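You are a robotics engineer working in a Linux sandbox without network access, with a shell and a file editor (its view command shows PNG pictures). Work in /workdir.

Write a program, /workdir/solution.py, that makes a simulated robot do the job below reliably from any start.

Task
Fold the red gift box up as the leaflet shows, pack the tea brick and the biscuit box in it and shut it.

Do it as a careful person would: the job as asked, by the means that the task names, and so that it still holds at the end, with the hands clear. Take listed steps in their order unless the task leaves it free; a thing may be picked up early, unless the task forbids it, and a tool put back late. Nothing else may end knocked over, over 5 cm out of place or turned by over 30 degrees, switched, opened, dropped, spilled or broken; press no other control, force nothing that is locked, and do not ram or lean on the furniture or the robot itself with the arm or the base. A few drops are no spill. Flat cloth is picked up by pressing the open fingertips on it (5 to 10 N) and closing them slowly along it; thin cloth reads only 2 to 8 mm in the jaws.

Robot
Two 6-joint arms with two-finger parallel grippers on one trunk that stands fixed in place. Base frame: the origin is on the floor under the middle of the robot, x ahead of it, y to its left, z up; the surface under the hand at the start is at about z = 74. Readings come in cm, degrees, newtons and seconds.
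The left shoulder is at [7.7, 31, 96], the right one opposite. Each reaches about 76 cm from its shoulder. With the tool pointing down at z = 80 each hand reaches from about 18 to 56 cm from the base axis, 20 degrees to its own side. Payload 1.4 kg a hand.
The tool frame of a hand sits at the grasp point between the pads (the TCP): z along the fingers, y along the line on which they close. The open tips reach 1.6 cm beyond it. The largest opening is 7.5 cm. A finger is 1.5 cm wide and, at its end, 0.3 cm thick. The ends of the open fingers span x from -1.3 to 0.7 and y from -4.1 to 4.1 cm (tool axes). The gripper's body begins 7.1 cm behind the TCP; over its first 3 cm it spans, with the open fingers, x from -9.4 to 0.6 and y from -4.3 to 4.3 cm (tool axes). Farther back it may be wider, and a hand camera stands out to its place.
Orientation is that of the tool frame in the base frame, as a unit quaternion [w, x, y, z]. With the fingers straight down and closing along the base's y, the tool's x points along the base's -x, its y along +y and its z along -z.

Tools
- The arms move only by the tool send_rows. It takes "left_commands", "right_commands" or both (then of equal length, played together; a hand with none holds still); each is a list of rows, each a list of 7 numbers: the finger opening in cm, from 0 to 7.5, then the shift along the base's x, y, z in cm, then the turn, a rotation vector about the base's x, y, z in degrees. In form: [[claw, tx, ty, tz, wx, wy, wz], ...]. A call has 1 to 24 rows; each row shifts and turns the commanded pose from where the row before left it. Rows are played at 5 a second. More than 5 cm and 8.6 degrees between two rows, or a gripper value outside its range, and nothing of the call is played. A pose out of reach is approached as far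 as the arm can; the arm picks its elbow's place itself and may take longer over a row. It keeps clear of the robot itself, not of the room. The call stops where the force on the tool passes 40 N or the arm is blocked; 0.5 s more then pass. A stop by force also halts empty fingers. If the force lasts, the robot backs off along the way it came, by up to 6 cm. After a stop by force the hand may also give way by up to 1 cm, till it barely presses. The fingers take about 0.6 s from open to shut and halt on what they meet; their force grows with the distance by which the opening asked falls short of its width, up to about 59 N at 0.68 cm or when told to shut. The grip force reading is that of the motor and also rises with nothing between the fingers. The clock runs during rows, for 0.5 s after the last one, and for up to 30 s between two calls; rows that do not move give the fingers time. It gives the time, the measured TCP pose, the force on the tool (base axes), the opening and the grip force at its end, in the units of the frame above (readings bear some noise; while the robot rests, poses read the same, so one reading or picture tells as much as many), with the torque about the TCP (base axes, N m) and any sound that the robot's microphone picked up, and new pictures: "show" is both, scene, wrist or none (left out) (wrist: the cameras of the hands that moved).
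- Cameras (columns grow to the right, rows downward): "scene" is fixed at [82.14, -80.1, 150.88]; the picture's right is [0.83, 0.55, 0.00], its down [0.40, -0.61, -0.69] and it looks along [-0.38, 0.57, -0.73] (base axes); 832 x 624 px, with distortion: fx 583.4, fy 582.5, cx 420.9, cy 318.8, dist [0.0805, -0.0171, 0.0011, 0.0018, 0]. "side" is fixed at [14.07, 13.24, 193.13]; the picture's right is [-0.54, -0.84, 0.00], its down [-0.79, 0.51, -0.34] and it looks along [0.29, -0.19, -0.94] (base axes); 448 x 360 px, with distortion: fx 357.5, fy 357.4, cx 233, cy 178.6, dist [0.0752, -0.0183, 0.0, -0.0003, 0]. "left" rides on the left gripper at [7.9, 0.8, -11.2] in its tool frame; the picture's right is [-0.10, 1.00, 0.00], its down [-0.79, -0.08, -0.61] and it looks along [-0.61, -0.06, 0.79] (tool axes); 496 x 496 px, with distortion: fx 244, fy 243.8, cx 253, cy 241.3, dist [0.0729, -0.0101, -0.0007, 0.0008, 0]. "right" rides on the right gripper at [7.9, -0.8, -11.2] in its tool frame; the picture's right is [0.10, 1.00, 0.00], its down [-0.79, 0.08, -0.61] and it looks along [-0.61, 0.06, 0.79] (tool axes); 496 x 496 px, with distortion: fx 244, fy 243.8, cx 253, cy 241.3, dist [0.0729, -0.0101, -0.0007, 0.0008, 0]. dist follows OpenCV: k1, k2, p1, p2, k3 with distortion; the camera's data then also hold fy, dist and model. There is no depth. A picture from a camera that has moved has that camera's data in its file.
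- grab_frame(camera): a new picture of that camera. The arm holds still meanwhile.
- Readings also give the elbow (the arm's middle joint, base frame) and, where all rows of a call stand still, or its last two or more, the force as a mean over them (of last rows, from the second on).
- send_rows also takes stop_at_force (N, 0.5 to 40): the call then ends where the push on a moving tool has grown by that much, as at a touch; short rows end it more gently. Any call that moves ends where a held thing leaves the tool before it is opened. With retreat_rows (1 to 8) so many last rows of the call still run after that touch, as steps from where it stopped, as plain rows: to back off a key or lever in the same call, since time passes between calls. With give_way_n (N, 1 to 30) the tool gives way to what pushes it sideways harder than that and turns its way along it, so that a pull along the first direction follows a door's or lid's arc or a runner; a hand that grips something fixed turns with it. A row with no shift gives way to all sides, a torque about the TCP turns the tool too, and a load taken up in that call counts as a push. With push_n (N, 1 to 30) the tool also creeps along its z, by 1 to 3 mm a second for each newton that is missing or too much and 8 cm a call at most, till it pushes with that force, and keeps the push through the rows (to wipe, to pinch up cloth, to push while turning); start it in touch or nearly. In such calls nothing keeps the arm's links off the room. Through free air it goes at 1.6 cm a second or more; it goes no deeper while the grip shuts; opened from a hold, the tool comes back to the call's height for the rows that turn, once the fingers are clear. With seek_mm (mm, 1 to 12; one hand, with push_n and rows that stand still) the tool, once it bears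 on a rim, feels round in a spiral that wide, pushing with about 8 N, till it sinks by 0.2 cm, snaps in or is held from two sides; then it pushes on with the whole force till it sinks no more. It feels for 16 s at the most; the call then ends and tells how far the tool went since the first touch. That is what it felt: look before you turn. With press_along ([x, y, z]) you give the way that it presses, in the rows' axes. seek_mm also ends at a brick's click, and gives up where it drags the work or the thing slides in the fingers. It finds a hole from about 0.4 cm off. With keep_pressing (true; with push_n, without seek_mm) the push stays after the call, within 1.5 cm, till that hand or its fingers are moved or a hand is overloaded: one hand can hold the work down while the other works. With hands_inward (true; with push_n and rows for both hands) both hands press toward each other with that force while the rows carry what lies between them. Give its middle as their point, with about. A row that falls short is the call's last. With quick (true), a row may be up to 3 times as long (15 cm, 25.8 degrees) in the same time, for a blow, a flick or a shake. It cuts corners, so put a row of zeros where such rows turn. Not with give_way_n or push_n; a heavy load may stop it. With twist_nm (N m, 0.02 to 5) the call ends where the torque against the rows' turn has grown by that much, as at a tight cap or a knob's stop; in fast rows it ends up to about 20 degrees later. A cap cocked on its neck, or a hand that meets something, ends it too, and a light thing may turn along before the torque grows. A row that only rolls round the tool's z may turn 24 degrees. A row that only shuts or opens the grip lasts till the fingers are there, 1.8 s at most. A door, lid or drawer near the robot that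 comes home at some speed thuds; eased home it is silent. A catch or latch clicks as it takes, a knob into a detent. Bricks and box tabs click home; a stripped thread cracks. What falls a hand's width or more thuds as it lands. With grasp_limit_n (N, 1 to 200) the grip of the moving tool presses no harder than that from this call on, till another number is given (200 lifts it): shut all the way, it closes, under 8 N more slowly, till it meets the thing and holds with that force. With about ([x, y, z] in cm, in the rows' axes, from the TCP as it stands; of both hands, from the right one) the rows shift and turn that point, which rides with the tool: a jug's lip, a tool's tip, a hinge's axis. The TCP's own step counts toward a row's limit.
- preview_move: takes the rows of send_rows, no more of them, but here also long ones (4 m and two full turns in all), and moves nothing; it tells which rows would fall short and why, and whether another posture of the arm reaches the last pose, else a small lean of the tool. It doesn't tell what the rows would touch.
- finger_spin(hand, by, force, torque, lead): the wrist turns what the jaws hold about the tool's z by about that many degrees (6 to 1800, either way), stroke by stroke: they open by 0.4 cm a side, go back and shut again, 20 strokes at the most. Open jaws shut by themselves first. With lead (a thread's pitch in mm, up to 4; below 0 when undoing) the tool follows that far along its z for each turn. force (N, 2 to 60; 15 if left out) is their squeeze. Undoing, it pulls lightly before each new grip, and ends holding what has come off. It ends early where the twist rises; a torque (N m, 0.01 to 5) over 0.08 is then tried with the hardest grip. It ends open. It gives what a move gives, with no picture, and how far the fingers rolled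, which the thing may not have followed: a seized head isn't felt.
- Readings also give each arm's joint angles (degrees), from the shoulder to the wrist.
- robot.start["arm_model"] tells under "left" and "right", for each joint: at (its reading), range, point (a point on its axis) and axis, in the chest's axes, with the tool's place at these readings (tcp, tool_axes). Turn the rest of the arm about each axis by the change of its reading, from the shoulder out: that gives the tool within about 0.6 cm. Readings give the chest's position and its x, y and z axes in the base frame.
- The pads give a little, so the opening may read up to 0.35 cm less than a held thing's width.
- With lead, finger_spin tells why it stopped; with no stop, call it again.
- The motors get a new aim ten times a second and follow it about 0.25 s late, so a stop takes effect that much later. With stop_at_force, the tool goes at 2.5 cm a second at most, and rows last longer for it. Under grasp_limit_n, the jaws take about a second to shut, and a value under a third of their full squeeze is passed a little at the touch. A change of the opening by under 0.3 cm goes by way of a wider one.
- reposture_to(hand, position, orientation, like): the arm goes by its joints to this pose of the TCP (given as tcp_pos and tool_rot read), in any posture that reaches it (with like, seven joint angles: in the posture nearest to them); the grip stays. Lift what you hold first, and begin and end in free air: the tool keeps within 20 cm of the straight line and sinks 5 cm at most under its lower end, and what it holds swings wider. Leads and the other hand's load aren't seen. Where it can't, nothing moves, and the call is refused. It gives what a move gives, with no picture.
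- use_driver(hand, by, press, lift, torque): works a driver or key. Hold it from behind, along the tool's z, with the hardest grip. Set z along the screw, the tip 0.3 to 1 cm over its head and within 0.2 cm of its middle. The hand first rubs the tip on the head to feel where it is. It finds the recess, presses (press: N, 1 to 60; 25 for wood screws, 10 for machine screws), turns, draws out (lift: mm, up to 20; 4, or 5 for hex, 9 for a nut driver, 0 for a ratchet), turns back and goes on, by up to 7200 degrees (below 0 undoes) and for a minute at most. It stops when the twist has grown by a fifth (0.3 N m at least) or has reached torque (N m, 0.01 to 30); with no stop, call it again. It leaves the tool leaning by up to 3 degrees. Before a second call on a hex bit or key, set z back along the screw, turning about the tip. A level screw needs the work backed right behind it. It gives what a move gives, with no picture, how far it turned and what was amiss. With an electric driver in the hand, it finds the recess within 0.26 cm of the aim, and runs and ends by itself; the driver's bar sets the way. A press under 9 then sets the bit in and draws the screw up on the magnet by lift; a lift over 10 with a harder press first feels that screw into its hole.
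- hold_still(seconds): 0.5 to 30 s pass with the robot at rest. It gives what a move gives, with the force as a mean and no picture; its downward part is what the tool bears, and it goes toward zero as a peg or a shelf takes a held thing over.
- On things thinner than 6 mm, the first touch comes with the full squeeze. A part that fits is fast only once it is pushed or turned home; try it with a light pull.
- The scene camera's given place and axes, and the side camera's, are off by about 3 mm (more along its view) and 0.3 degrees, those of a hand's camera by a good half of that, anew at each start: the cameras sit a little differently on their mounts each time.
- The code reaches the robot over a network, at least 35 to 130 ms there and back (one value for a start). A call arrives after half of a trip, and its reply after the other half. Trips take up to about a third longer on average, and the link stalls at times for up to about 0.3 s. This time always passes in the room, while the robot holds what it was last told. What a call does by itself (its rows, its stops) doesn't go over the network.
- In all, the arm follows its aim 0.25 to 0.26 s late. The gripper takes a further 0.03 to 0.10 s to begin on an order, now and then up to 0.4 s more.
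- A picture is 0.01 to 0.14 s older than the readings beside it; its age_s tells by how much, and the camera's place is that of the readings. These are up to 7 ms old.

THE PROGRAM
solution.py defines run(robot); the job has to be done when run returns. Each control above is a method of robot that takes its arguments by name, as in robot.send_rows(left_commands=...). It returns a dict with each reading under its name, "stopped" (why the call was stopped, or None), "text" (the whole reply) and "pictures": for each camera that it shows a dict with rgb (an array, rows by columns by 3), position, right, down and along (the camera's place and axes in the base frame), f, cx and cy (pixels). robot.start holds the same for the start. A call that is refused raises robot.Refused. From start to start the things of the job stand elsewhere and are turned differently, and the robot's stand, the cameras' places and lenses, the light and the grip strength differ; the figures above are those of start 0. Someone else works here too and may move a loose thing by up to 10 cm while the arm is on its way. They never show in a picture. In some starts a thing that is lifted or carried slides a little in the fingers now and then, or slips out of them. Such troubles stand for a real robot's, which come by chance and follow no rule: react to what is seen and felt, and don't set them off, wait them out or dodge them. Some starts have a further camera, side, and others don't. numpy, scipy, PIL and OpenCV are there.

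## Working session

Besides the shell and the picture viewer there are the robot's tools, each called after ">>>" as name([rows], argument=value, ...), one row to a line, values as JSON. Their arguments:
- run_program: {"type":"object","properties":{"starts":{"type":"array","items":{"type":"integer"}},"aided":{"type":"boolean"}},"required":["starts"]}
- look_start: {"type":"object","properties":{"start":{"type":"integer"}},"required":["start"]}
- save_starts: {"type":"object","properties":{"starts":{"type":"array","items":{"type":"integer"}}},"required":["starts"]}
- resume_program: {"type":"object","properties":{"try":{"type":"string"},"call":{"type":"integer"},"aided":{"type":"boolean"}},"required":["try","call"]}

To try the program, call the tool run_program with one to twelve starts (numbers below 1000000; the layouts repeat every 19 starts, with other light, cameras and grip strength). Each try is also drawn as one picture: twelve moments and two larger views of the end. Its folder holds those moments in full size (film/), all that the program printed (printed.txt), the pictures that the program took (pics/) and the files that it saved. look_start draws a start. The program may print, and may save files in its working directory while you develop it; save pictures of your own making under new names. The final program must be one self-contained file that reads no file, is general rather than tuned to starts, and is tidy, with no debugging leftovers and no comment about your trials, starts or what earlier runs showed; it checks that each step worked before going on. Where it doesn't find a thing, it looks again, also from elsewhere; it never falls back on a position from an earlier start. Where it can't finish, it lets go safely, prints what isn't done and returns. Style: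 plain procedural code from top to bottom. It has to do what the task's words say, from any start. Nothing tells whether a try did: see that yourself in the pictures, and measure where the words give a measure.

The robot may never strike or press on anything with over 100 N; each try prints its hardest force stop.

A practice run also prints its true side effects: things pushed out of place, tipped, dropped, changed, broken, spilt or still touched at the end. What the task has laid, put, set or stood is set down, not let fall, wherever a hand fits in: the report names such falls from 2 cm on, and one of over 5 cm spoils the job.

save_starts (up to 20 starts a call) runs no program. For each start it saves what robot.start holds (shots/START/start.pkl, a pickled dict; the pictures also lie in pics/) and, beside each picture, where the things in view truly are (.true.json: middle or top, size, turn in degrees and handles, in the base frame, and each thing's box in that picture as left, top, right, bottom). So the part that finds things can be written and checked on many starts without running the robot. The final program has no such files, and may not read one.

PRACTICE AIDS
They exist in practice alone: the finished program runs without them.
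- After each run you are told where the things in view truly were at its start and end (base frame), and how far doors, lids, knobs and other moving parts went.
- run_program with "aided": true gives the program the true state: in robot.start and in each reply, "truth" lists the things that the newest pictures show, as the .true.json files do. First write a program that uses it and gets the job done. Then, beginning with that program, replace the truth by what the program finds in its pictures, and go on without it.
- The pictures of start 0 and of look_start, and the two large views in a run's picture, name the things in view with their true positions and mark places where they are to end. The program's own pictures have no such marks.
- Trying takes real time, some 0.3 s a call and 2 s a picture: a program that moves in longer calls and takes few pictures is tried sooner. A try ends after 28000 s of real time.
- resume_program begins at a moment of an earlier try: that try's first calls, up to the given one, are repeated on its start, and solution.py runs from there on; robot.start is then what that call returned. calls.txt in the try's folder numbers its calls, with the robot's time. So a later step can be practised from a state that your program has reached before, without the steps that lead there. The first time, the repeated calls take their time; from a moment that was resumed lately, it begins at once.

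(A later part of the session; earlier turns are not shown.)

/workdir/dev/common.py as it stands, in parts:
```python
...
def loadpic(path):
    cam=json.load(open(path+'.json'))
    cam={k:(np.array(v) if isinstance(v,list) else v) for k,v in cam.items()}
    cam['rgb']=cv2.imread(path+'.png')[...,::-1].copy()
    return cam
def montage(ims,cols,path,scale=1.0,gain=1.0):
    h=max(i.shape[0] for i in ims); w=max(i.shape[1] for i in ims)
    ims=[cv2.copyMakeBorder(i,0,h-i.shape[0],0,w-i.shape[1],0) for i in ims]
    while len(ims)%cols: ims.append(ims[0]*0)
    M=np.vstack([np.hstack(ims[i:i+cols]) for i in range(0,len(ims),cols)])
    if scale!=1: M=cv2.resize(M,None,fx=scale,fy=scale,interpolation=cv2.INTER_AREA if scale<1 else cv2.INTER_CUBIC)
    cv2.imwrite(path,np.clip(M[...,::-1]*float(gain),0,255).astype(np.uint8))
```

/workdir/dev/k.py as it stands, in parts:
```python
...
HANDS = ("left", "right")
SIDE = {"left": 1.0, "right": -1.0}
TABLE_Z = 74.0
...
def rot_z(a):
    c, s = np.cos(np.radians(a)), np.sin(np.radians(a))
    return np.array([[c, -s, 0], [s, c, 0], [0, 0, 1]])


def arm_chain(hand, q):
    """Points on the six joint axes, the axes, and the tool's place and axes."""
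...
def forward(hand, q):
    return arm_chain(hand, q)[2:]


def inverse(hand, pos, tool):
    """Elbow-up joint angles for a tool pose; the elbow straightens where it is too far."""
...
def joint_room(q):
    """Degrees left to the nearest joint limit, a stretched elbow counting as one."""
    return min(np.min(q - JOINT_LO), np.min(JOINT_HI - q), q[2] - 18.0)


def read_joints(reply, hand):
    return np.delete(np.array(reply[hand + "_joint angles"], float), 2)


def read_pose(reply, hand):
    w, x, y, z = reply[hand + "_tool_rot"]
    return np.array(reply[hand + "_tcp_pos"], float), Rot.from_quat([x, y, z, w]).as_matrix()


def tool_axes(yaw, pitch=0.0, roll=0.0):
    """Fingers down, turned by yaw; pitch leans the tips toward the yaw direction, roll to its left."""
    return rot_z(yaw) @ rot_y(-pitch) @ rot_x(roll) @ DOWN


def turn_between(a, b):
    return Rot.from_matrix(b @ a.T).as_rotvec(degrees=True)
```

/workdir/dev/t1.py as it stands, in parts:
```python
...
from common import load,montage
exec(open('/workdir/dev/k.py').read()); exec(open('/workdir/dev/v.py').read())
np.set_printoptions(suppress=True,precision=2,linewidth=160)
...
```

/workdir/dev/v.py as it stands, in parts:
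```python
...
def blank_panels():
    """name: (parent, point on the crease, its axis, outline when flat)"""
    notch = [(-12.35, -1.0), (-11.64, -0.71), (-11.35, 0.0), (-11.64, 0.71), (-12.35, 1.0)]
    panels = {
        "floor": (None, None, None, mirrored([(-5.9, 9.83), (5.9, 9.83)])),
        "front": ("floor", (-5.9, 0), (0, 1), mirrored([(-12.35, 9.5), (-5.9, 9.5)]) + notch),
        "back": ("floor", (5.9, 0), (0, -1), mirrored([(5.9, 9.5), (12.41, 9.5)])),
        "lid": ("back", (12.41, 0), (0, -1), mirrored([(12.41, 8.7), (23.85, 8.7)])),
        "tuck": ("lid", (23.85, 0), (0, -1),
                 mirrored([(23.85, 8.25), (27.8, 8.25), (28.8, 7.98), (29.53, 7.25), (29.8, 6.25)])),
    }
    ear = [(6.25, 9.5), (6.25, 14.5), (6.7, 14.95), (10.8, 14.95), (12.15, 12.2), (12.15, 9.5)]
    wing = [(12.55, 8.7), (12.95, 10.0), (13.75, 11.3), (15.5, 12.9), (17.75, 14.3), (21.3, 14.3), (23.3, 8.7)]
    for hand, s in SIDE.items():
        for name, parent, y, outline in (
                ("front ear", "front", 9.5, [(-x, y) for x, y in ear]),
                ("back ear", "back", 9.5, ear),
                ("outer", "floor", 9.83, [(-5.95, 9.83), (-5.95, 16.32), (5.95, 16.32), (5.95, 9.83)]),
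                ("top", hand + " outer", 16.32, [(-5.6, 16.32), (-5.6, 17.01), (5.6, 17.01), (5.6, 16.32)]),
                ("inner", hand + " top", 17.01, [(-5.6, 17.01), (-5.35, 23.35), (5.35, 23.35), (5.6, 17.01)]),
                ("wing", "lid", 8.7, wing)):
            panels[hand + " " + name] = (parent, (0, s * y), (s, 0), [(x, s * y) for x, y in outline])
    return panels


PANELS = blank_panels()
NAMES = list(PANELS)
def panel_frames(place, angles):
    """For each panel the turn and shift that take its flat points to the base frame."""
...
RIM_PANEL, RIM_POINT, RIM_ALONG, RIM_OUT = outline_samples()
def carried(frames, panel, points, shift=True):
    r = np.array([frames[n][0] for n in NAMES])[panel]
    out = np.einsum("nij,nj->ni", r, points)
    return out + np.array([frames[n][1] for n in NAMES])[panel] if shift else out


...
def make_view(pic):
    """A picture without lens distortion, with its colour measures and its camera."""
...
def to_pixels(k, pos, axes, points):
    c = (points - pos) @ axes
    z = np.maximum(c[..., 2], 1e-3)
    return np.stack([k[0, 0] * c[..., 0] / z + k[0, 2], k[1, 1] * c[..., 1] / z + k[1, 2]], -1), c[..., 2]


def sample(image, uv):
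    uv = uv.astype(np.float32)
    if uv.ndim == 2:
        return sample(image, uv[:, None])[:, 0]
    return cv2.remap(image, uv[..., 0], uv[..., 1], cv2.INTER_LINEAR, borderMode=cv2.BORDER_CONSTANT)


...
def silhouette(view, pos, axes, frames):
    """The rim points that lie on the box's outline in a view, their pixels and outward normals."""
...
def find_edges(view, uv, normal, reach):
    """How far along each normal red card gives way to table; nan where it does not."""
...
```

```bash
cd /workdir; python3 - <<'EOF'
s=open('dev/v.py').read()
s=s.replace('notch = [(-12.35, -1.0), (-11.64, -0.71), (-11.35, 0.0), (-11.64, 0.71), (-12.35, 1.0)]','notch = [(-12.38, -1.12), (-11.59, -0.79), (-11.26, 0.0), (-11.59, 0.79), (-12.38, 1.12)]')
s=s.replace('[(-12.35, 9.5), (-5.9, 9.5)]','[(-12.38, 9.5), (-5.9, 9.5)]')
s=s.replace('(6.25, 14.5), (6.7, 14.95), (10.8, 14.95), (12.15, 12.2), (12.15, 9.5)','(6.25, 14.55), (6.65, 14.97), (10.7, 14.97), (12.1, 12.15), (12.1, 9.5)')
s=s.replace('[(-5.95, 9.83), (-5.95, 16.32), (5.95, 16.32), (5.95, 9.83)]','[(-6.04, 9.83), (-6.04, 16.35), (6.04, 16.35), (6.04, 9.83)]')
s=s.replace('(12.95, 10.0), (13.75, 11.3), (15.5, 12.9)','(13.0, 9.97), (13.8, 11.27), (15.5, 12.92)')
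open('dev/v.py','w').write(s)
EOF
cat > dev/est.py <<'EOF'

# ---------------------------------------------------------------- what is known, and how well
# One state vector holds the errors of both arms (joint offsets, mount of the arm, mount of its
# camera), those of the fixed cameras, the box's place and the angle of every crease.
ARM_AT = {"left": 0, "right": 18}
CAMERA_AT = {"scene": 36, "side": 42}
PLACE_AT = 48
ANGLE_AT = {name: 50 + i for i, name in enumerate(NAMES) if i}
STATE_SIZE = 50 + len(NAMES)
RAD = np.pi / 180
S = {}


def descends(name, root):
    return name == root or (PANELS[name][0] is not None and descends(PANELS[name][0], root))


RIDES_ON = np.array([[descends(name, root) for root in NAMES[1:]] for name in NAMES], float)


def begin(robot):
    arm = [0.7, 0.7, 0.7, 2.8, 2.8, 2.8, 1.2, 0.9, 0.5, 0.3, 0.4, 0.3, 0.17, 0.12, 0.17, 0.2, 0.25, 0.15]
    fixed = [0.4, 0.4, 0.4, 0.3, 0.3, 0.3]
    S.clear()
    S.update(robot=robot, reply=robot.start, x=np.zeros(STATE_SIZE),
             cov=np.diag(np.array(arm * 2 + fixed * 2 + [2.0, 2.0, 3.0] + [0.05] * (len(NAMES) - 1)) ** 2),
             aim={h: read_pose(robot.start, h) for h in HANDS},
             want={h: read_joints(robot.start, h) for h in HANDS},
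             drag={h: np.zeros(6) for h in HANDS},
             gap={h: 7.5 for h in HANDS})


def place():
    return S["x"][PLACE_AT:PLACE_AT + 3]


def angles(x=None):
    x = S["x"] if x is None else x
    return {name: x[i] for name, i in ANGLE_AT.items()}


def expect(index, value, spread):
    """Forget what was known of one figure of the state and put a guess in its place."""
    S["x"][index] = value
    S["cov"][index, :] = S["cov"][:, index] = 0.0
    S["cov"][index, index] = spread ** 2


def loosen_place(cm, degrees):
    for i, spread in enumerate((cm, cm, degrees)):
        S["cov"][PLACE_AT + i, PLACE_AT + i] += spread ** 2


def turned(rotvec):
    return Rot.from_rotvec(np.asarray(rotvec) * RAD).as_matrix()


def joint_slack(hand, q, x):
    """True joint angles less the read ones: offsets, and sag and play under the arm's weight."""
    points, axes, _, tool = arm_chain(hand, q)
    masses = ((1, (points[1] + points[2]) / 2, 1.3), (2, (points[2] + points[3]) / 2, 1.0),
              (3, (points[3] + points[4]) / 2, 0.45), (5, points[4] + tool @ [0.6, 0, 4.8], 1.1))
    load = np.zeros(6)
    for last, centre, kg in masses:
        arm = centre - points[:last + 1]
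        load[:last + 1] += (arm[:, 0] * axes[:last + 1, 1] - arm[:, 1] * axes[:last + 1, 0]) * kg * 0.0981
    slack = np.array([0, 0.05, 0, 0.3, 0.3, 0.3]) * load + np.array([0, 0, 0, 0.13, 0.13, 0.13]) * np.tanh(load / 0.1)
    slack[0] = -0.15 * S["drag"][hand][0]
    return x[ARM_AT[hand]:ARM_AT[hand] + 6] + slack


def arm_mount(hand, x):
    i = ARM_AT[hand]
    r = turned(x[i + 9:i + 12] + [0, -0.7, 0])
    foot = np.array([6.0, 30.0 * SIDE[hand], 96.0])
    return r, foot - r @ foot + x[i + 6:i + 9]


def true_chain(hand, q, x):
    points, axes, pos, tool = arm_chain(hand, q + joint_slack(hand, q, x))
    r, t = arm_mount(hand, x)
    return points @ r.T + t, axes @ r.T, r @ pos + t, r @ tool


def joints_for(hand, pos, tool):
    """The joint readings at which the tool truly has this pose."""
    r, t = arm_mount(hand, S["x"])
    q = inverse(hand, r.T @ (pos - t), r.T @ tool)
    return q - joint_slack(hand, q, S["x"])


def hand_pose(hand):
    """Where the tool truly is now."""
    return true_chain(hand, inverse(hand, *read_pose(S["reply"], hand)), S["x"])[2:]


def screws(points, axes):
    """Twists (per degree) of turns about axes through points, one to a column."""
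    return np.vstack([np.cross(points, axes).T, np.asarray(axes).T]) * RAD


def shifts(axes):
    return np.vstack([np.asarray(axes).T, np.zeros((3, len(axes)))])


def view_pose(view, x, wobble):
    """A camera's true place and axes, and how they move with the state and with its own wobble."""
    name = view["name"]
    moves = np.zeros((6, STATE_SIZE))
    if name in HANDS:
        i = ARM_AT[name]
        points, axes, tcp, tool = true_chain(name, view["q"], x)
        pos = tcp + tool @ (view["mount pos"] + x[i + 12:i + 15])
        frame = tool @ turned(x[i + 15:i + 18]) @ view["mount axes"]
        moves[:, i:i + 18] = np.hstack([screws(points, axes), shifts(np.eye(3)), screws([points[0]] * 3, np.eye(3)),
                                        shifts(tool.T), screws([pos] * 3, tool.T)])
    else:
        i = CAMERA_AT[name]
        pos, frame = view["pos"] + x[i:i + 3], turned(x[i + 3:i + 6]) @ view["axes"]
        moves[:, i:i + 6] = np.hstack([shifts(np.eye(3)), screws([pos] * 3, np.eye(3))])
    own = np.hstack([shifts(np.eye(3)), screws([pos] * 3, np.eye(3))])
    return pos + wobble[:3], turned(wobble[3:]) @ frame, moves, own


def views_of(reply):
    views = []
    for name, pic in reply["pictures"].items():
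        view = make_view(pic)
        view["name"] = name
        view["wobble"] = np.array([0.06] * 3 + [0.13] * 3) if name in HANDS else np.full(6, 0.01)
        if name in HANDS:
            pos, tool = read_pose(reply, name)
            view.update({"q": inverse(name, pos, tool), "mount pos": tool.T @ (view["pos"] - pos),
                         "mount axes": tool.T @ view["axes"]})
        views.append(view)
    return views


def edge_terms(view, x, wobble, cov, least, most):
    """Offsets between the box's outline and the picture's edges, and their derivatives."""
    pos, axes, moves, own = view_pose(view, x, wobble)
    frames = panel_frames(x[PLACE_AT:PLACE_AT + 3], angles(x))
    index, uv, normal = silhouette(view, pos, axes, frames)
    if len(index) < 4:
        return None
    panel = RIM_PANEL[index]
    world = carried(frames, panel, RIM_POINT[index])
    c = (world - pos) @ axes
    g = np.stack([normal[:, 0], normal[:, 1], -np.sum(normal * c[:, :2], 1) / c[:, 2]], 1)
    g = (g * view["k"][0, 0] / c[:, 2:]) @ axes.T
    wrench = np.hstack([g, np.cross(world, g)])
    jac = -wrench @ moves
    jac[:, PLACE_AT:PLACE_AT + 3] = wrench @ np.hstack([shifts(np.eye(3)[:2]), screws([frames["floor"][1]], [[0, 0, 1]])])
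    pivots = [frames[n][0] @ [*PANELS[n][1], 0] + frames[n][1] for n in NAMES[1:]]
    creases = [frames[n][0] @ [*PANELS[n][2], 0] for n in NAMES[1:]]
    jac[:, PLACE_AT + 3:] = (wrench @ screws(pivots, creases)) * RIDES_ON[panel]
    doubt = np.sqrt(np.sum((jac @ cov) * jac, 1))
    reach = np.clip(3 * doubt + 2, least, most)
    offset = find_edges(view, uv, normal, int(np.ceil(reach.max())))
    ok = np.abs(np.nan_to_num(offset, nan=1e3)) <= reach
    return offset[ok], jac[ok], -wrench[ok] @ own, reach[ok], panel[ok], len(index)


def fit_views(views, steps=(60, 45, 30, 20, 12, 8, 5, 3, 3)):
    """Bring the state into line with the outline of the box in these views. Returns the share of it found."""
    n = STATE_SIZE
    size = n + 6 * len(views)
    prior = np.zeros((size, size))
    prior[:n, :n] = np.linalg.inv(S["cov"])
    prior[n:, n:] = np.diag(np.concatenate([v["wobble"] for v in views]) ** -2.0)
    start = np.r_[S["x"], np.zeros(size - n)]
    x = start.copy()
    for most in steps:
        info, pull, found, sought = prior.copy(), prior @ (start - x), 0, 0
        for k, view in enumerate(views):
            own = slice(n + 6 * k, n + 6 * k + 6)
            terms = edge_terms(view, x[:n], x[own], S["cov"], 3, most)
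            if terms:
                offset, jac, jac_own, reach, panel, count = terms
                full = np.zeros((len(offset), size))
                full[:, :n], full[:, own] = jac, jac_own
                scale = np.maximum(reach / 4, 0.7)
                weight = 0.15 / (scale ** 2 + offset ** 2)
                info += full.T @ (full * weight[:, None])
                pull += full.T @ (weight * offset)
                found, sought = found + np.sum(np.abs(offset) < 1.5), sought + count
        x += np.linalg.solve(info, pull)
    S["x"], S["cov"] = x[:n], np.linalg.inv(info)[:n, :n]
    for k, view in enumerate(views):
        view["true pos"], view["true axes"] = view_pose(view, S["x"], x[n + 6 * k:n + 6 * k + 6])[:2]
    return found / max(sought, 1)
EOF
cat > dev/mot.py <<'EOF'

# ---------------------------------------------------------------- moving
STICK = np.array([0.24, 0.8, 0.6, 0.45, 0.5, 0.42])  # degrees by which friction holds each joint back
TIP = np.array([-0.3, 0.0, 1.6])  # end of the shut fingers in the tool frame


class Trouble(Exception):
    pass


def to_base(point):
    """A point of the box frame (z from the table up) in the base frame."""
    return rot_z(place()[2]) @ np.asarray(point, float) + [place()[0], place()[1], TABLE_Z]


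def to_box(point):
    return rot_z(place()[2]).T @ (point - [place()[0], place()[1], TABLE_Z])


def box_pose(point, yaw, pitch=0.0, roll=0.0, at=TIP):
    """The tool pose that puts the tool's point `at` on a point of the box frame."""
    tool = tool_axes(yaw + place()[2], pitch, roll)
    return to_base(point) - tool @ at, tool


def aimed_pose(hand):
    return true_chain(hand, S["want"][hand], S["x"])[2:]


def reachable(hand, pose, room=2.0):
    return joint_room(joints_for(hand, *pose)) >= room


def play(tracks, gaps, show="none", **options):
    """Run lists of joint readings, one entry to a row, leading each joint by its friction."""
    rows = {}
    for hand, track in tracks.items():
        rows[hand] = []
        for q, gap in zip(track, gaps[hand]):
            if joint_room(q) < 0.8:
                raise Trouble("a pose lies out of the %s arm's reach %s" % (hand, np.round(q)))
            S["drag"][hand] = np.clip(S["drag"][hand] + (q - S["want"][hand]) / 0.1, -1, 1)
            pos, tool = forward(hand, q + STICK * S["drag"][hand])
            old_pos, old_tool = S["aim"][hand]
            rows[hand].append([float(v) for v in (gap, *(pos - old_pos), *turn_between(old_tool, tool))])
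            S["aim"][hand], S["want"][hand], S["gap"][hand] = (pos, tool), q, gap
    count = len(next(iter(rows.values())))
    for first in range(0, count, 24):
        reply = S["robot"].send_rows(show=show if first + 24 >= count else "none", **options,
                                     **{hand + "_commands": rows[hand][first:first + 24] for hand in rows})
        S["reply"] = reply
        note(reply, tracks)
        short = [key for key in reply if "out of reach" in key]
        if reply["stopped"] or short:
            for hand in tracks:
                S["aim"][hand], S["want"][hand] = read_pose(reply, hand), read_joints(reply, hand)
                S["drag"][hand] = np.zeros(6)
            raise Trouble(reply["stopped"] or reply[short[0]])
    return reply


def move(paths, speed=12.0, gap=None, rest=0, show="none", **options):
    """Take the hands through lists of tool poses, in straight lines and in step with each other."""
    paths = {hand: [aimed_pose(hand)] + list(path) for hand, path in paths.items()}
    length = max(len(path) for path in paths.values())
    tracks = {hand: [] for hand in paths}
    for k in range(1, length):
        legs = {hand: (path[min(k - 1, len(path) - 1)], path[min(k, len(path) - 1)]) for hand, path in paths.items()}
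        count = max(max(np.linalg.norm(b[0] - a[0]) * 5 / speed, np.linalg.norm(turn_between(a[1], b[1])) / min(6.0, speed))
                    for a, b in legs.values())
        count = max(1, int(np.ceil(count)))
        for hand, (a, b) in legs.items():
            turn = turn_between(a[1], b[1])
            for i in range(1, count + 1):
                tracks[hand].append(joints_for(hand, a[0] + (b[0] - a[0]) * i / count, turned(turn * i / count) @ a[1]))
    gaps = {}
    for hand, track in tracks.items():
        track += [track[-1] if track else S["want"][hand]] * rest
        wanted = gap.get(hand) if isinstance(gap, dict) else gap
        gaps[hand] = [S["gap"][hand] if wanted is None else wanted] * len(track)
    return play(tracks, gaps, show, **options)


def swing(targets, gap=None, rest=0, show="none"):
    """Take the hands to tool poses through free air, turning the joints evenly."""
    goal = {hand: joints_for(hand, *pose) for hand, pose in targets.items()}
    count = 1
    while True:
        tracks = {hand: [S["want"][hand] + (q - S["want"][hand]) * i / count for i in range(count + 1)]
                  for hand, q in goal.items()}
        poses = [[forward(hand, q) for q in track] for hand, track in tracks.items()]
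        if all(np.linalg.norm(b[0] - a[0]) < 3.2 and np.linalg.norm(turn_between(a[1], b[1])) < 6.0
               for row in poses for a, b in zip(row, row[1:])):
            break
        count += 1
    tracks = {hand: track[1:] + [track[-1]] * rest for hand, track in tracks.items()}
    return play(tracks, {hand: [S["gap"][hand] if gap is None else gap] * (count + rest) for hand in tracks}, show)


def tip_now(hand, at=TIP):
    pos, tool = hand_pose(hand)
    return to_box(pos + tool @ at)


def tip_aimed(hand, at=TIP):
    pos, tool = aimed_pose(hand)
    return to_box(pos + tool @ at)
EOF
cat > dev/dbg.py <<'EOF'

import pickle, time
np.set_printoptions(suppress=True, precision=2, linewidth=200)
LOG = []
SHORT = {"front wall": "F", "back wall": "B", "lid": "lid", "tuck flap": "tuck", "left front ear": "LFe", "left back ear": "LBe",
         "right front ear": "RFe", "right back ear": "RBe", "left outer wall": "Lo", "left wall top": "Lt", "left inner wall": "Li",
         "right outer wall": "Ro", "right wall top": "Rt", "right inner wall": "Ri", "left lid wing": "Lw", "right lid wing": "Rw"}
def truth(reply=None):
    return {t["name"].replace("red gift box ", ""): t for t in (reply or S["reply"]).get("truth", [])}
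def tstr(reply=None):
    T = truth(reply); b = T.get("red gift box"); out = ""
    if b: out = "box %s %.0f t%s" % (b["centre"], b["yaw"] + 90, b.get("tilt"))
    return out + " " + " ".join("%s=%.0f" % (SHORT[k], T[k]["now"]) for k in SHORT if k in T and abs(T[k]["now"]) > 1)
def note(reply, tracks):
    LOG.append(dict(t=reply["time_s"], want={h: S["want"][h].copy() for h in HANDS}, drag={h: S["drag"][h].copy() for h in HANDS},
                    aim=dict(S["aim"]), gap=dict(S["gap"]), x=S["x"].copy(), cov=S["cov"].copy(), r=reply))
    for k in reply:
        if any(w in k for w in ("leant", "sound", "heard", "click")): print("   !", k, reply[k])
def say(tag, *hands):
    r = S["reply"]
    print("#%d %s" % (len(LOG), tag), " ".join("%s %s d%s F%s" % (h[0].upper(), tip_now(h), tip_now(h) - tip_aimed(h), np.round(r.get(h + "_mean force", r[h + "_ft_force"]), 0)) for h in hands), tstr())
def dump():
    pickle.dump(LOG, open("log.pkl", "wb"))
def resume(run, call):
    L = pickle.load(open("/workdir/runs/%s/log.pkl" % run, "rb"))
    e = [l for l in L if abs(l["t"] - S["reply"]["time_s"]) < 0.3][-1] if call is None else L[call - 1]
    for k in ("want", "drag", "aim", "gap", "x", "cov"): S[k] = e[k]
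    LOG.extend(L[:L.index(e) + 1] if call is None else L[:call])
def run(robot):
    begin(robot)
    try:
        main()
    except Trouble as e:
        print("TROUBLE", e)
    finally:
        dump()
def calibrate_dev():
    b = truth()["red gift box"]
    S["x"][PLACE_AT:PLACE_AT + 3] = [*b["centre"][:2], b["yaw"] + 90]
    fit_views([v for v in views_of(S["reply"]) if v["name"] not in HANDS])
    c = np.array([place()[0], place()[1], TABLE_Z])
    for h in HANDS:
        s = SIDE[h]
        for d, o in (((-4, 10, 20), (-40, 5, 0)), ((-8, 4, 12), (0, 10, -15)), ((0, 5, 10), (-100, 10, 15)), ((-4, 10, 20), (-50, 20, 10))):
            swing({h: (c + np.array(d) * [1, s, 1], tool_axes(o[0] * s, o[1], o[2] * s))}, gap=0, rest=1, show="wrist")
            print(h, "%.2f" % fit_views(views_of(S["reply"])), place(), end="; ")
        swing({h: (np.array([30, 30 * s, 96.0]), tool_axes(-30 * s, 10))})
    print("\n", S["x"][:18], "\n", S["x"][18:36])
EOF
cat > dev/e1.py <<'EOF'
def main():
    calibrate_dev()
    for h in HANDS:
        s=SIDE[h]
        for pt,o in (((0,4*s),(-45*s,10,0)),((0,4*s),(-45*s,40,0)),((-3,4*s),(-90*s,0,35*s))):
            swing({h:box_pose((*pt,5),*o)},rest=1); say('above',h)
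            for z in (1.0,0.5,0.0,-0.5,-1.5):
                move({h:[box_pose((*pt,z),*o)]},speed=4,rest=3); say('z%.1f'%z,h)
            if o[1]==10:
                for dx in ((0.7,0),(1.5,0),(0,0),(0,0.7),(0,1.5)):
                    move({h:[box_pose((pt[0]+dx[0],pt[1]+dx[1],-1.5),*o)]},speed=4,rest=3); say('side',h)
            move({h:[box_pose((*pt,5),*o)]})
        swing({h: (np.array([30, 30 * s, 96.0]), tool_axes(-30 * s, 10))})
    # pictures of the right gripper from the left camera
    swing({'left':(np.array([38,14,90.]),tool_axes(-90,40))},gap=7.5)
    for yaw,gap in ((90,0),(0,0),(0,7.5),(135,3)):
        swing({'right':(np.array([36,-5,88.]),tool_axes(yaw,0))},gap=gap,rest=3)
        move({'left':[]},rest=1,show='both')
EOF
cat > build.sh <<'EOF'
#!/bin/bash
cd /workdir; cat dev/k.py dev/v.py dev/est.py dev/mot.py dev/dbg.py "$@" > solution.py; python3 -m py_compile solution.py
EOF
chmod +x build.sh; ./build.sh dev/e1.py; python3 - <<'EOF'
exec(open('solution.py').read())
from dev.common import load
class R: start=load(18)
begin(R); S["x"][PLACE_AT:PLACE_AT + 3]=[39.9,-1.8,-2]
t=time.time(); print(fit_views(views_of(R.start)),place(),time.time()-t)
c = np.array([place()[0], place()[1], TABLE_Z])
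for h in HANDS:
    s=SIDE[h]
    for d, o in (((-4, 10, 20), (-40, 5, 0)), ((-8, 4, 12), (0, 10, -15)), ((0, 5, 10), (-100, 10, 15)), ((-4, 10, 20), (-50, 20, 10))):
        print(joints_for(h,c + np.array(d) * [1, s, 1], tool_axes(o[0] * s, o[1], o[2] * s)))
print(joints_for('left',np.array([38,14,90.]),tool_axes(-90,40)))
for y in (90,0,135): print(joints_for('right',np.array([36,-5,88.]),tool_axes(y,0)))
EOF
```

```text
0.8671152228763667 [40.06 -2.18 -1.51] 0.6263811588287354
[36.65 27.65 78.91 66.96 88.95 -2.47]
[ 40.95  21.06 108.97  31.02  84.21  41.36]
[ 43.51  30.93  99.07  30.32  89.47 -54.25]
[ 40.4   12.28 101.06  43.76  95.96  -8.1 ]
[33.85 21.39 87.92 62.19 91.32 -7.6 ]
[ 38.08  15.54 116.53  27.25  85.85  36.27]
[ 41.22  25.26 107.94  25.07  91.22 -58.75]
[ 37.39   6.1  108.36  40.23  97.28 -13.24]
[ 15.13  12.92 112.27  40.96  50.92 -69.65]
[ 46.82  35.18  81.44  59.84  91.85 -44.68]
[38.35 35.96 80.27 60.29 91.8  36.85]
[ 48.83  28.51  91.98  55.94  91.86 -87.67]
```

>>> run_program(starts=[18], aided=true)

```text
start 18: the program ran to its end; ended at 145 s after 74 calls; force stops 0; side effects: none; picture: runs/004_start18/film.png
truly, at the start (base frame, cm): red gift box middle [39.9, -1.8, 74.1], turned -92.0 degrees; tea brick middle [61.8, 20.9, 75.0], turned 143.0 degrees; red gift box inside top [40.3, -1.8, 74.3], turned -92.0 degrees; biscuit box middle [39.8, -35.1, 74.9], turned -59.0 degrees; red gift box right wall top middle [39.5, -18.5, 74.1], turned to 0.0 degrees (shut 90.0, open 0.0); red gift box right outer wall middle [39.6, -14.9, 74.1], turned to -0.0 degrees (shut 90.0, open 0.0); red gift box right inner wall middle [39.4, -22.0, 74.1], turned to 0.0 degrees (shut 90.0, open 0.0); red gift box right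 front ear middle [30.6, -13.7, 74.1], turned to -0.0 degrees (shut 90.0, open 0.0); red gift box right back ear middle [48.6, -14.2, 74.1], turned to 0.0 degrees (shut 90.0, open 0.0); red gift box front wall middle [30.8, -1.6, 74.1], turned to 0.0 degrees (shut 90.0, open 0.0); red gift box back wall middle [49.1, -2.1, 74.1], turned to -0.0 degrees (shut 90.0, open 0.0); red gift box right lid wing middle [57.8, -13.4, 74.1], turned to 0.0 degrees (shut 90.0, open 0.0); red gift box lid middle [58.1, -2.3, 74.1], turned to -0.0 degrees (shut 90.0, open 0.0); red gift box left front ear middle [31.3, 10.5, 74.1], turned to -0.0 degrees (shut 90.0, open 0.0); red gift box left outer wall middle [40.3, 11.3, 74.1], turned to -0.0 degrees (shut 90.0, open 0.0); red gift box left back ear middle [49.3, 10.1, 74.1], turned to 0.0 degrees (shut 90.0, open 0.0)
truly, at the end (base frame, cm): red gift box middle [44.4, -1.7, 74.2], turned -92.0 degrees; tea brick middle [61.8, 20.9, 75.0], turned 143.0 degrees; red gift box inside top [44.8, -1.7, 74.3], turned -92.0 degrees; biscuit box middle [39.8, -35.1, 74.9], turned -59.0 degrees; red gift box front wall middle [35.3, -1.3, 74.2], turned to 0.0 degrees (shut 90.0, open 0.0); red gift box right front ear middle [35.0, -13.5, 74.2], turned to 0.0 degrees (shut 90.0, open 0.0); red gift box left front ear middle [35.9, 10.8, 74.2], turned to 0.0 degrees (shut 90.0, open 0.0); red gift box left wall top middle [45.0, 15.0, 74.2], turned to 0.0 degrees (shut 90.0, open 0.0); red gift box left outer wall middle [44.9, 11.4, 74.2], turned to 0.0 degrees (shut 90.0, open 0.0); red gift box left inner wall middle [45.2, 18.5, 74.2], turned to -0.0 degrees (shut 90.0, open 0.0); red gift box right outer wall middle [44.0, -14.8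, 74.2], turned to 0.0 degrees (shut 90.0, open 0.0); red gift box right wall top middle [43.8, -18.3, 74.2], turned to -0.0 degrees (shut 90.0, open 0.0); red gift box back wall middle [53.6, -2.0, 74.2], turned to -0.0 degrees (shut 90.0, open 0.0); red gift box left back ear middle [53.9, 10.1, 74.2], turned to 0.0 degrees (shut 90.0, open 0.0); red gift box right inner wall middle [43.7, -21.9, 74.2], turned to -0.0 degrees (shut 90.0, open 0.0); red gift box right back ear middle [53.0, -14.1, 74.2], turned to 0.0 degrees (shut 90.0, open 0.0)
truly, parts that move: red gift box right wall top turns from 90 (shut) to 0 (open) degrees: 0 at the start, 0 to 0 on the way, -0 at the end; red gift box right outer wall turns from 90 (shut) to 0 (open) degrees: -0 at the start, -0 to -0 on the way, 0 at the end; red gift box right inner wall turns from 90 (shut) to 0 (open) degrees: 0 at the start, 0 to 0 on the way, -0 at the end; red gift box right front ear turns from 90 (shut) to 0 (open) degrees: -0 at the start, -0 to -0 on the way, 0 at the end; red gift box right back ear turns from 90 (shut) to 0 (open) degrees: 0 at the start, 0 to 0 on the way, 0 at the end; red gift box front wall turns from 90 (shut) to 0 (open) degrees: 0 at the start, 0 to 0.1 on the way, 0 at the end; red gift box back wall turns from 90 (shut) to 0 (open) degrees: -0 at the start, -0 to -0 on the way, -0 at the end; red gift box right lid wing turns from 90 (shut) to 0 (open) degrees: 0 at the start, 0 to 0 on the way, 0 at the end
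-3.14  4.2   0.54] d[-0.14  0.2   0.54] F[-1.  1.  5.] box [41.3, -2.8, 74.2] -2 t0 
#34 z-0.5 L [-2.93  4.21  0.49] d[0.08 0.2  0.99] F[-2.  2.  7.] box [41.5, -2.9, 74.1] -2 t0 
#35 z-1.5 L [-2.37  3.93  0.41] d[ 0.63 -0.08  1.91] F[-4.  3. 10.] box [42.0, -3.0, 74.1] -1 t0 
#38 above R [-0.05 -4.29  4.9 ] d[-0.16 -0.12 -0.1 ] F[-2. -2.  0.] box [42.0, -3.0, 74.2] -1 t0 
#39 z1.0 R [-0.16 -4.26  0.81] d[-0.14 -0.26 -0.19] F[ 0. -0.  1.] box [42.0, -3.0, 74.2] -1 t0 
#40 z0.5 R [-0.17 -4.28  0.76] d[-0.15 -0.27  0.26] F[-0. -1.  4.] box [42.0, -3.0, 74.1] -1 t0 
#41 z0.0 R [-0.2  -4.25  0.71] d[-0.18 -0.24  0.71] F[-1. -1.  6.] box [42.0, -3.0, 74.1] -1 t0 
#42 z-0.5 R [-0.2  -4.25  0.66] d[-0.18 -0.24  1.16] F[-1. -2.  9.] box [42.0, -3.0, 74.1] -1 t0 
#43 z-1.5 R [-0.21 -4.23  0.56] d[-0.19 -0.23  2.06] F[-3. -3. 14.] box [42.0, -3.0, 74.1] -1 t0 
#44 side R [-0.13 -4.32  0.54] d[-0.67 -0.48  2.05] F[-5. -3. 12.] box [42.0, -3.0, 74.1] -1 t0 
#45 side R [-0.06 -4.38  0.53] d[-1.53 -0.38  2.03] F[-5. -2. 11.] box [42.0, -3.0, 74.1] -1 t0 
#46 side R [-0.12 -4.27  0.64] d[-0.23 -0.1   2.14] F[ 1.  0. 11.] box [42.0, -3.0, 74.1] -1 t0 
#47 side R [-0.19 -4.16  0.58] d[-0.16 -0.86  2.08] F[-3. -5. 11.] box [42.0, -3.0, 74.1] -1 t0 
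#48 side R [-0.18 -4.1   0.56] d[-0.16 -1.6   2.06] F[-3. -6. 12.] box [42.0, -3.0, 74.1] -1 t0 
#50 above R [-0.1  -4.15  4.91] d[-0.09 -0.15 -0.08] F[ 1.  2. -1.] box [42.0, -3.0, 74.1] -1 t0 
#51 z1.0 R [ 0.09 -3.97  1.23] d[0.06 0.09 0.24] F[-1. -0.  4.] box [42.1, -2.9, 74.1] -1 t0 
#52 z0.5 R [ 0.35 -3.73  1.23] d[0.29 0.37 0.74] F[-2. -2.  6.] box [42.4, -2.7, 74.1] -2 t0 
#53 z0.0 R [ 0.65 -3.44  1.19] d[0.66 0.58 1.2 ] F[-2. -2.  8.] box [42.6, -2.5, 74.1] -2 t0 
#54 z-0.5 R [ 1.   -3.16  1.17] d[1.02 0.84 1.68] F[-4. -3. 10.] box [43.0, -2.3, 74.1] -2 t0 
#55 z-1.5 R [ 2.03 -2.3   1.18] d[2.05 1.7  2.69] F[-2. -2.  8.] box [43.6, -1.8, 74.1] -2 t0 
#57 above R [-3.   -4.17  4.82] d[-0.06 -0.07 -0.17] F[ 1. -1.  0.] box [43.6, -1.8, 74.2] -2 t0 
#58 z1.0 R [-3.15 -4.26  0.78] d[-0.14 -0.25 -0.22] F[0. 0. 2.] box [43.6, -1.8, 74.2] -2 t0 
#59 z0.5 R [-3.09 -4.24  0.73] d[-0.08 -0.23  0.23] F[-0. -1.  3.] box [43.7, -1.8, 74.2] -2 t0 
#60 z0.0 R [-2.92 -4.24  0.69] d[ 0.09 -0.22  0.7 ] F[-1. -1.  5.] box [43.8, -1.8, 74.2] -2 t0 
#61 z-0.5 R [-2.67 -4.23  0.63] d[ 0.34 -0.22  1.14] F[-3. -1.  7.] box [44.0, -1.8, 74.1] -2 t0 
#62 z-1.5 R [-2.21 -4.02  0.55] d[ 0.8  -0.01  2.06] F[-4. -3. 11.] box [44.5, -1.7, 74.1] -2 t0
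```

```bash
cd /workdir; head -28 runs/004_start18/printed.txt | cut -c1-220; python3 - <<'EOF'
import sys; sys.path.insert(0,'dev')
from common import *
import glob
fs=sorted(glob.glob('runs/004_start18/pics/*_left.png'))[-4:]
montage([cv2.resize(loadpic(f[:-4])['rgb'][0:330,80:420],None,fx=2,fy=2,interpolation=cv2.INTER_CUBIC) for f in fs],2,'dev/m.png',gain=1.8)
EOF
```

```text
left 0.80 [40.2  -2.32 -1.49]; left 0.76 [40.2  -2.3  -1.49]; left 0.63 [40.18 -2.29 -1.5 ]; left 0.90 [40.18 -2.31 -1.48]; right 0.80 [40.02 -2.11 -1.52]; right 0.77 [40.02 -2.15 -1.51]; right 0.64 [40.   -2.14 -1.51]; 
 [ 0.17 -0.07  0.09  1.38  0.76 -0.8   0.45 -0.17 -0.02  0.04 -0.07 -0.03  0.14  0.04 -0.01 -0.07 -0.03 -0.01] 
 [-0.45 -0.22  0.12  4.13 -2.72  0.77  1.62 -0.96 -0.26 -0.08 -0.15 -0.09  0.28 -0.04 -0.   -0.01 -0.18  0.01]
#11 above L [0.1  4.11 4.99] d[-0.04 -0.08 -0.01] F[-2.  3.  0.] box [39.9, -1.8, 74.1] -2 t0 
#12 z1.0 L [-0.07  4.11  0.92] d[-0.07  0.1  -0.08] F[ 0. -0.  1.] box [39.9, -1.8, 74.1] -2 t0 
#13 z0.5 L [-0.08  4.1   0.62] d[-0.07  0.09  0.12] F[-0.  1.  3.] box [39.9, -1.8, 74.1] -2 t0 
#14 z0.0 L [-0.09  4.1   0.58] d[-0.08  0.09  0.58] F[-0.  1.  5.] box [39.9, -1.8, 74.1] -2 t0 
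#15 z-0.5 L [-0.07  4.08  0.53] d[-0.06  0.07  1.03] F[-1.  1.  7.] box [40.0, -1.8, 74.1] -2 t0 
#16 z-1.5 L [-0.08  4.07  0.47] d[-0.07  0.06  1.97] F[-2.  3. 11.] box [40.0, -1.8, 74.1] -2 t0 
#17 side L [-0.03  4.08  0.46] d[-0.59  0.25  1.96] F[-6.  3.  9.] box [40.0, -1.8, 74.1] -2 t0 
#18 side L [0.03 4.16 0.47] d[-1.47  0.15  1.97] F[-7.  3. 10.] box [40.0, -1.8, 74.1] -2 t0 
#19 side L [-0.03  4.07  0.56] d[-0.17 -0.12  2.06] F[ 1. -1.  8.] box [40.0, -1.8, 74.1] -2 t0 
#20 side L [-0.04  4.1   0.55] d[ 0.11 -0.43  2.06] F[ 0. -1.  9.] box [40.0, -1.8, 74.1] -2 t0 
#21 side L [0.   4.21 0.57] d[ 0.01 -1.3   2.07] F[ 0. -3.  8.] box [40.0, -1.8, 74.1] -2 t0 
#23 above L [-0.29  3.74  4.84] d[-0.15 -0.08 -0.15] F[ 1. -1. -1.] box [40.0, -1.8, 74.1] -2 t0 
#24 z1.0 L [-0.1   3.93  1.07] d[-0.1  -0.08  0.08] F[-1.  0.  4.] box [40.0, -1.8, 74.1] -2 t0 
#25 z0.5 L [0.16 3.75 1.07] d[ 0.16 -0.26  0.57] F[-1. -0.  4.] box [40.1, -2.0, 74.1] -2 t0 
#26 z0.0 L [0.47 3.49 1.02] d[ 0.46 -0.53  1.02] F[-2.  1.  6.] box [40.4, -2.1, 74.1] -2 t0 
#27 z-0.5 L [0.82 3.26 1.01] d[ 0.8  -0.78  1.51] F[-2.  2.  8.] box [40.7, -2.4, 74.1] -2 t0 
#28 z-1.5 L [1.54 2.7  0.97] d[ 1.49 -1.36  2.48] F[-4.  3. 11.] box [41.4, -3.0, 74.1] -2 t0 
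#30 above L [-3.08  4.    4.93] d[-0.13 -0.06 -0.07] F[-0.  1.  1.] box [41.1, -2.8, 74.2] -2 t0 
#31 z1.0 L [-3.32  4.19  0.84] d[-0.32  0.19 -0.15] F[ 0. -0.  1.] box [41.1, -2.8, 74.2] -2 t0 
#32 z0.5 L [-3.31  4.23  0.56] d[-0.31  0.22  0.06] F[-0.  1.  3.] box [41.1, -2.8, 74.2] -2 t0 
#33 z0.0 L [-3.14  4.2   0.54] d[-0.14  0.2   0.54] F[-1.  1.  5.] box [41.3, -2.8, 74.2] -2 t0 
#34 z-0.5 L [-2.93  4.21  0.49] d[0.08 0.2  0.99] F[-2.  2.  7.] box [41.5, -2.9, 74.1] -2 t0 
#35 z-1.5 L [-2.37  3.93  0.41] d[ 0.63 -0.08  1.91] F[-4.  3. 10.] box [42.0, -3.0, 74.1] -1 t0 
#38 above R [-0.05 -4.29  4.9 ] d[-0.16 -0.12 -0.1 ] F[-2. -2.  0.] box [42.0, -3.0, 74.2] -1 t0 
#39 z1.0 R [-0.16 -4.26  0.81] d[-0.14 -0.26 -0.19] F[ 0. -0.  1.] box [42.0, -3.0, 74.2] -1 t0 
```

View /workdir/dev/m.png

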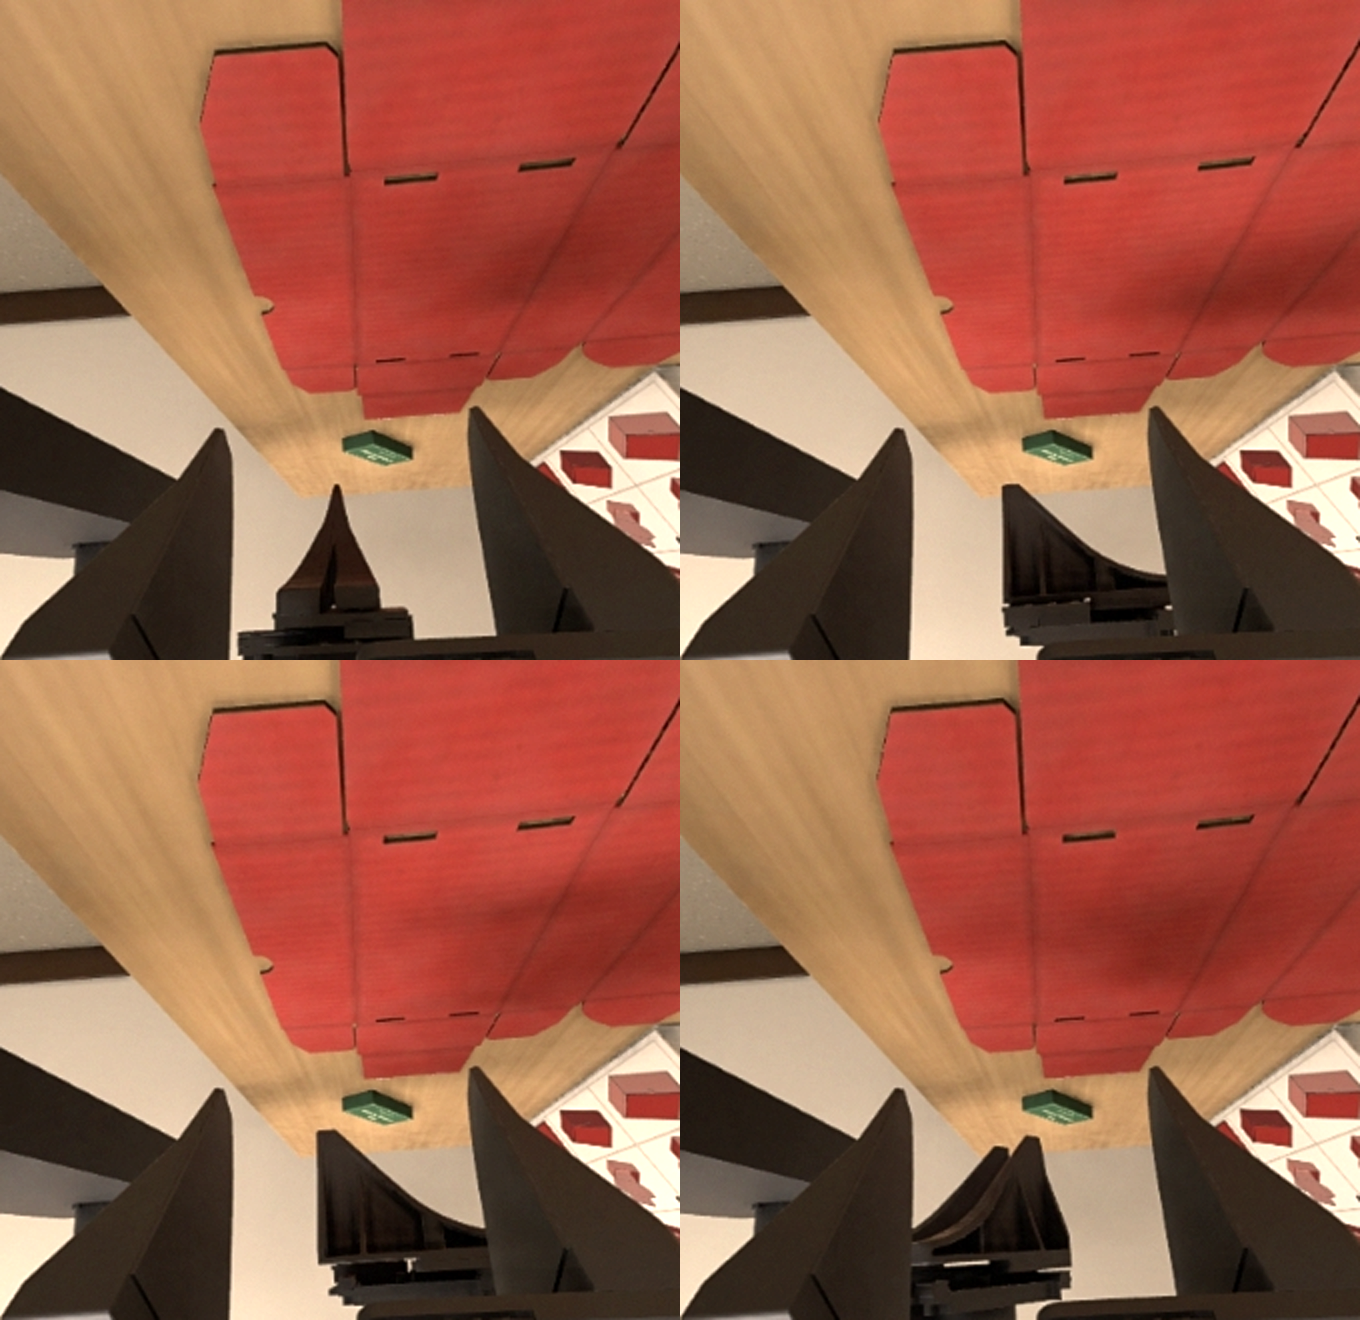

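```bash
cd /workdir; cat > dev/L.py <<'EOF'
import sys; sys.path.insert(0,'/workdir/dev')
for f in ('k','v','est','mot','dbg'): exec(open(f'/workdir/dev/{f}.py').read())
from common import load,montage,loadpic
def getlog(run): return pickle.load(open(f'/workdir/runs/{run}/log.pkl','rb'))
def setstate(e):
    for k in ("want", "drag", "aim", "gap", "x", "cov"): S[k] = e[k]
    S['reply']=e['r']
EOF
python3 - <<'EOF'
exec(open('dev/L.py').read())
L=getlog('004_start18')
for h in HANDS:
    X=[];Y=[]
    for e in L:
        r=e['r']
        if h+'_mean force' not in r: continue
        q=inverse(h,*read_pose(r,h)); qc=inverse(h,*e['aim'][h]); P,A,tcp,R=arm_chain(h,q)
        F=np.array(r[h+'_mean force']); T=np.array(r[h+'_torque'])
        tau=np.array([A[j]@(np.cross(tcp-P[j],F)/100+T) for j in range(6)])
        X.append(np.radians(q-qc)); Y.append(tau)
    X=np.array(X);Y=np.array(Y)
    print(h,[np.round(np.polyfit(X[:,j],Y[:,j],1),2) for j in range(6)],[round(np.corrcoef(X[:,j],Y[:,j])[0,1],2) for j in range(6)])
ims=[]
for e,(plane,off) in zip(L[-7::2],(('yz',-0.3),('xz',0.5),('xz',4.0))):
    setstate(e); v=[v for v in views_of(e['r']) if v['name']=='left'][0]
    pos,axes,_,_=view_pose(v,S['x'],np.zeros(6)); p,R=hand_pose('right')
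    a=np.arange(-11,11,1/30); z=np.arange(-12,3,1/30); A,Z=np.meshgrid(a,z)
    P=np.stack([np.full_like(A,off),A,Z] if plane=='yz' else [A,np.full_like(A,off),Z],-1)@R.T+p
    im=sample(v['rgb'],to_pixels(v['k'],pos,axes,P)[0]); im=np.clip(255*(im/200.)**0.6,0,255).astype(np.uint8)
    for k in range(-10,11,2): cv2.line(im,((k+11)*30,0),((k+11)*30,450),(0,255,255) if k else (255,255,0),1)
    for k in range(-12,3,2): cv2.line(im,(0,(k+12)*30),(660,(k+12)*30),(0,255,255) if k else (255,255,0),1)
    ims.append(im)
montage(ims[:2],2,'dev/m.png')
EOF
```

```text
left [array([41.26,  0.06]), array([65.96,  0.  ]), array([66.34, -0.13]), array([14.21, -0.13]), array([13.05, -0.03]), array([5.75, 0.02])] [np.float64(0.78), np.float64(0.9), np.float64(0.82), np.float64(0.71), np.float64(0.78), np.float64(0.66)]
right [array([40.79,  0.03]), array([54.4 , -0.25]), array([87.45,  0.19]), array([14.06, -0.12]), array([12.39, -0.02]), array([ 7.6 , -0.04])] [np.float64(0.78), np.float64(0.92), np.float64(0.73), np.float64(0.8), np.float64(0.71), np.float64(0.62)]Traceback (most recent call last):
  File "<stdin>", line 16, in <module>
IndexError: list index out of range
```

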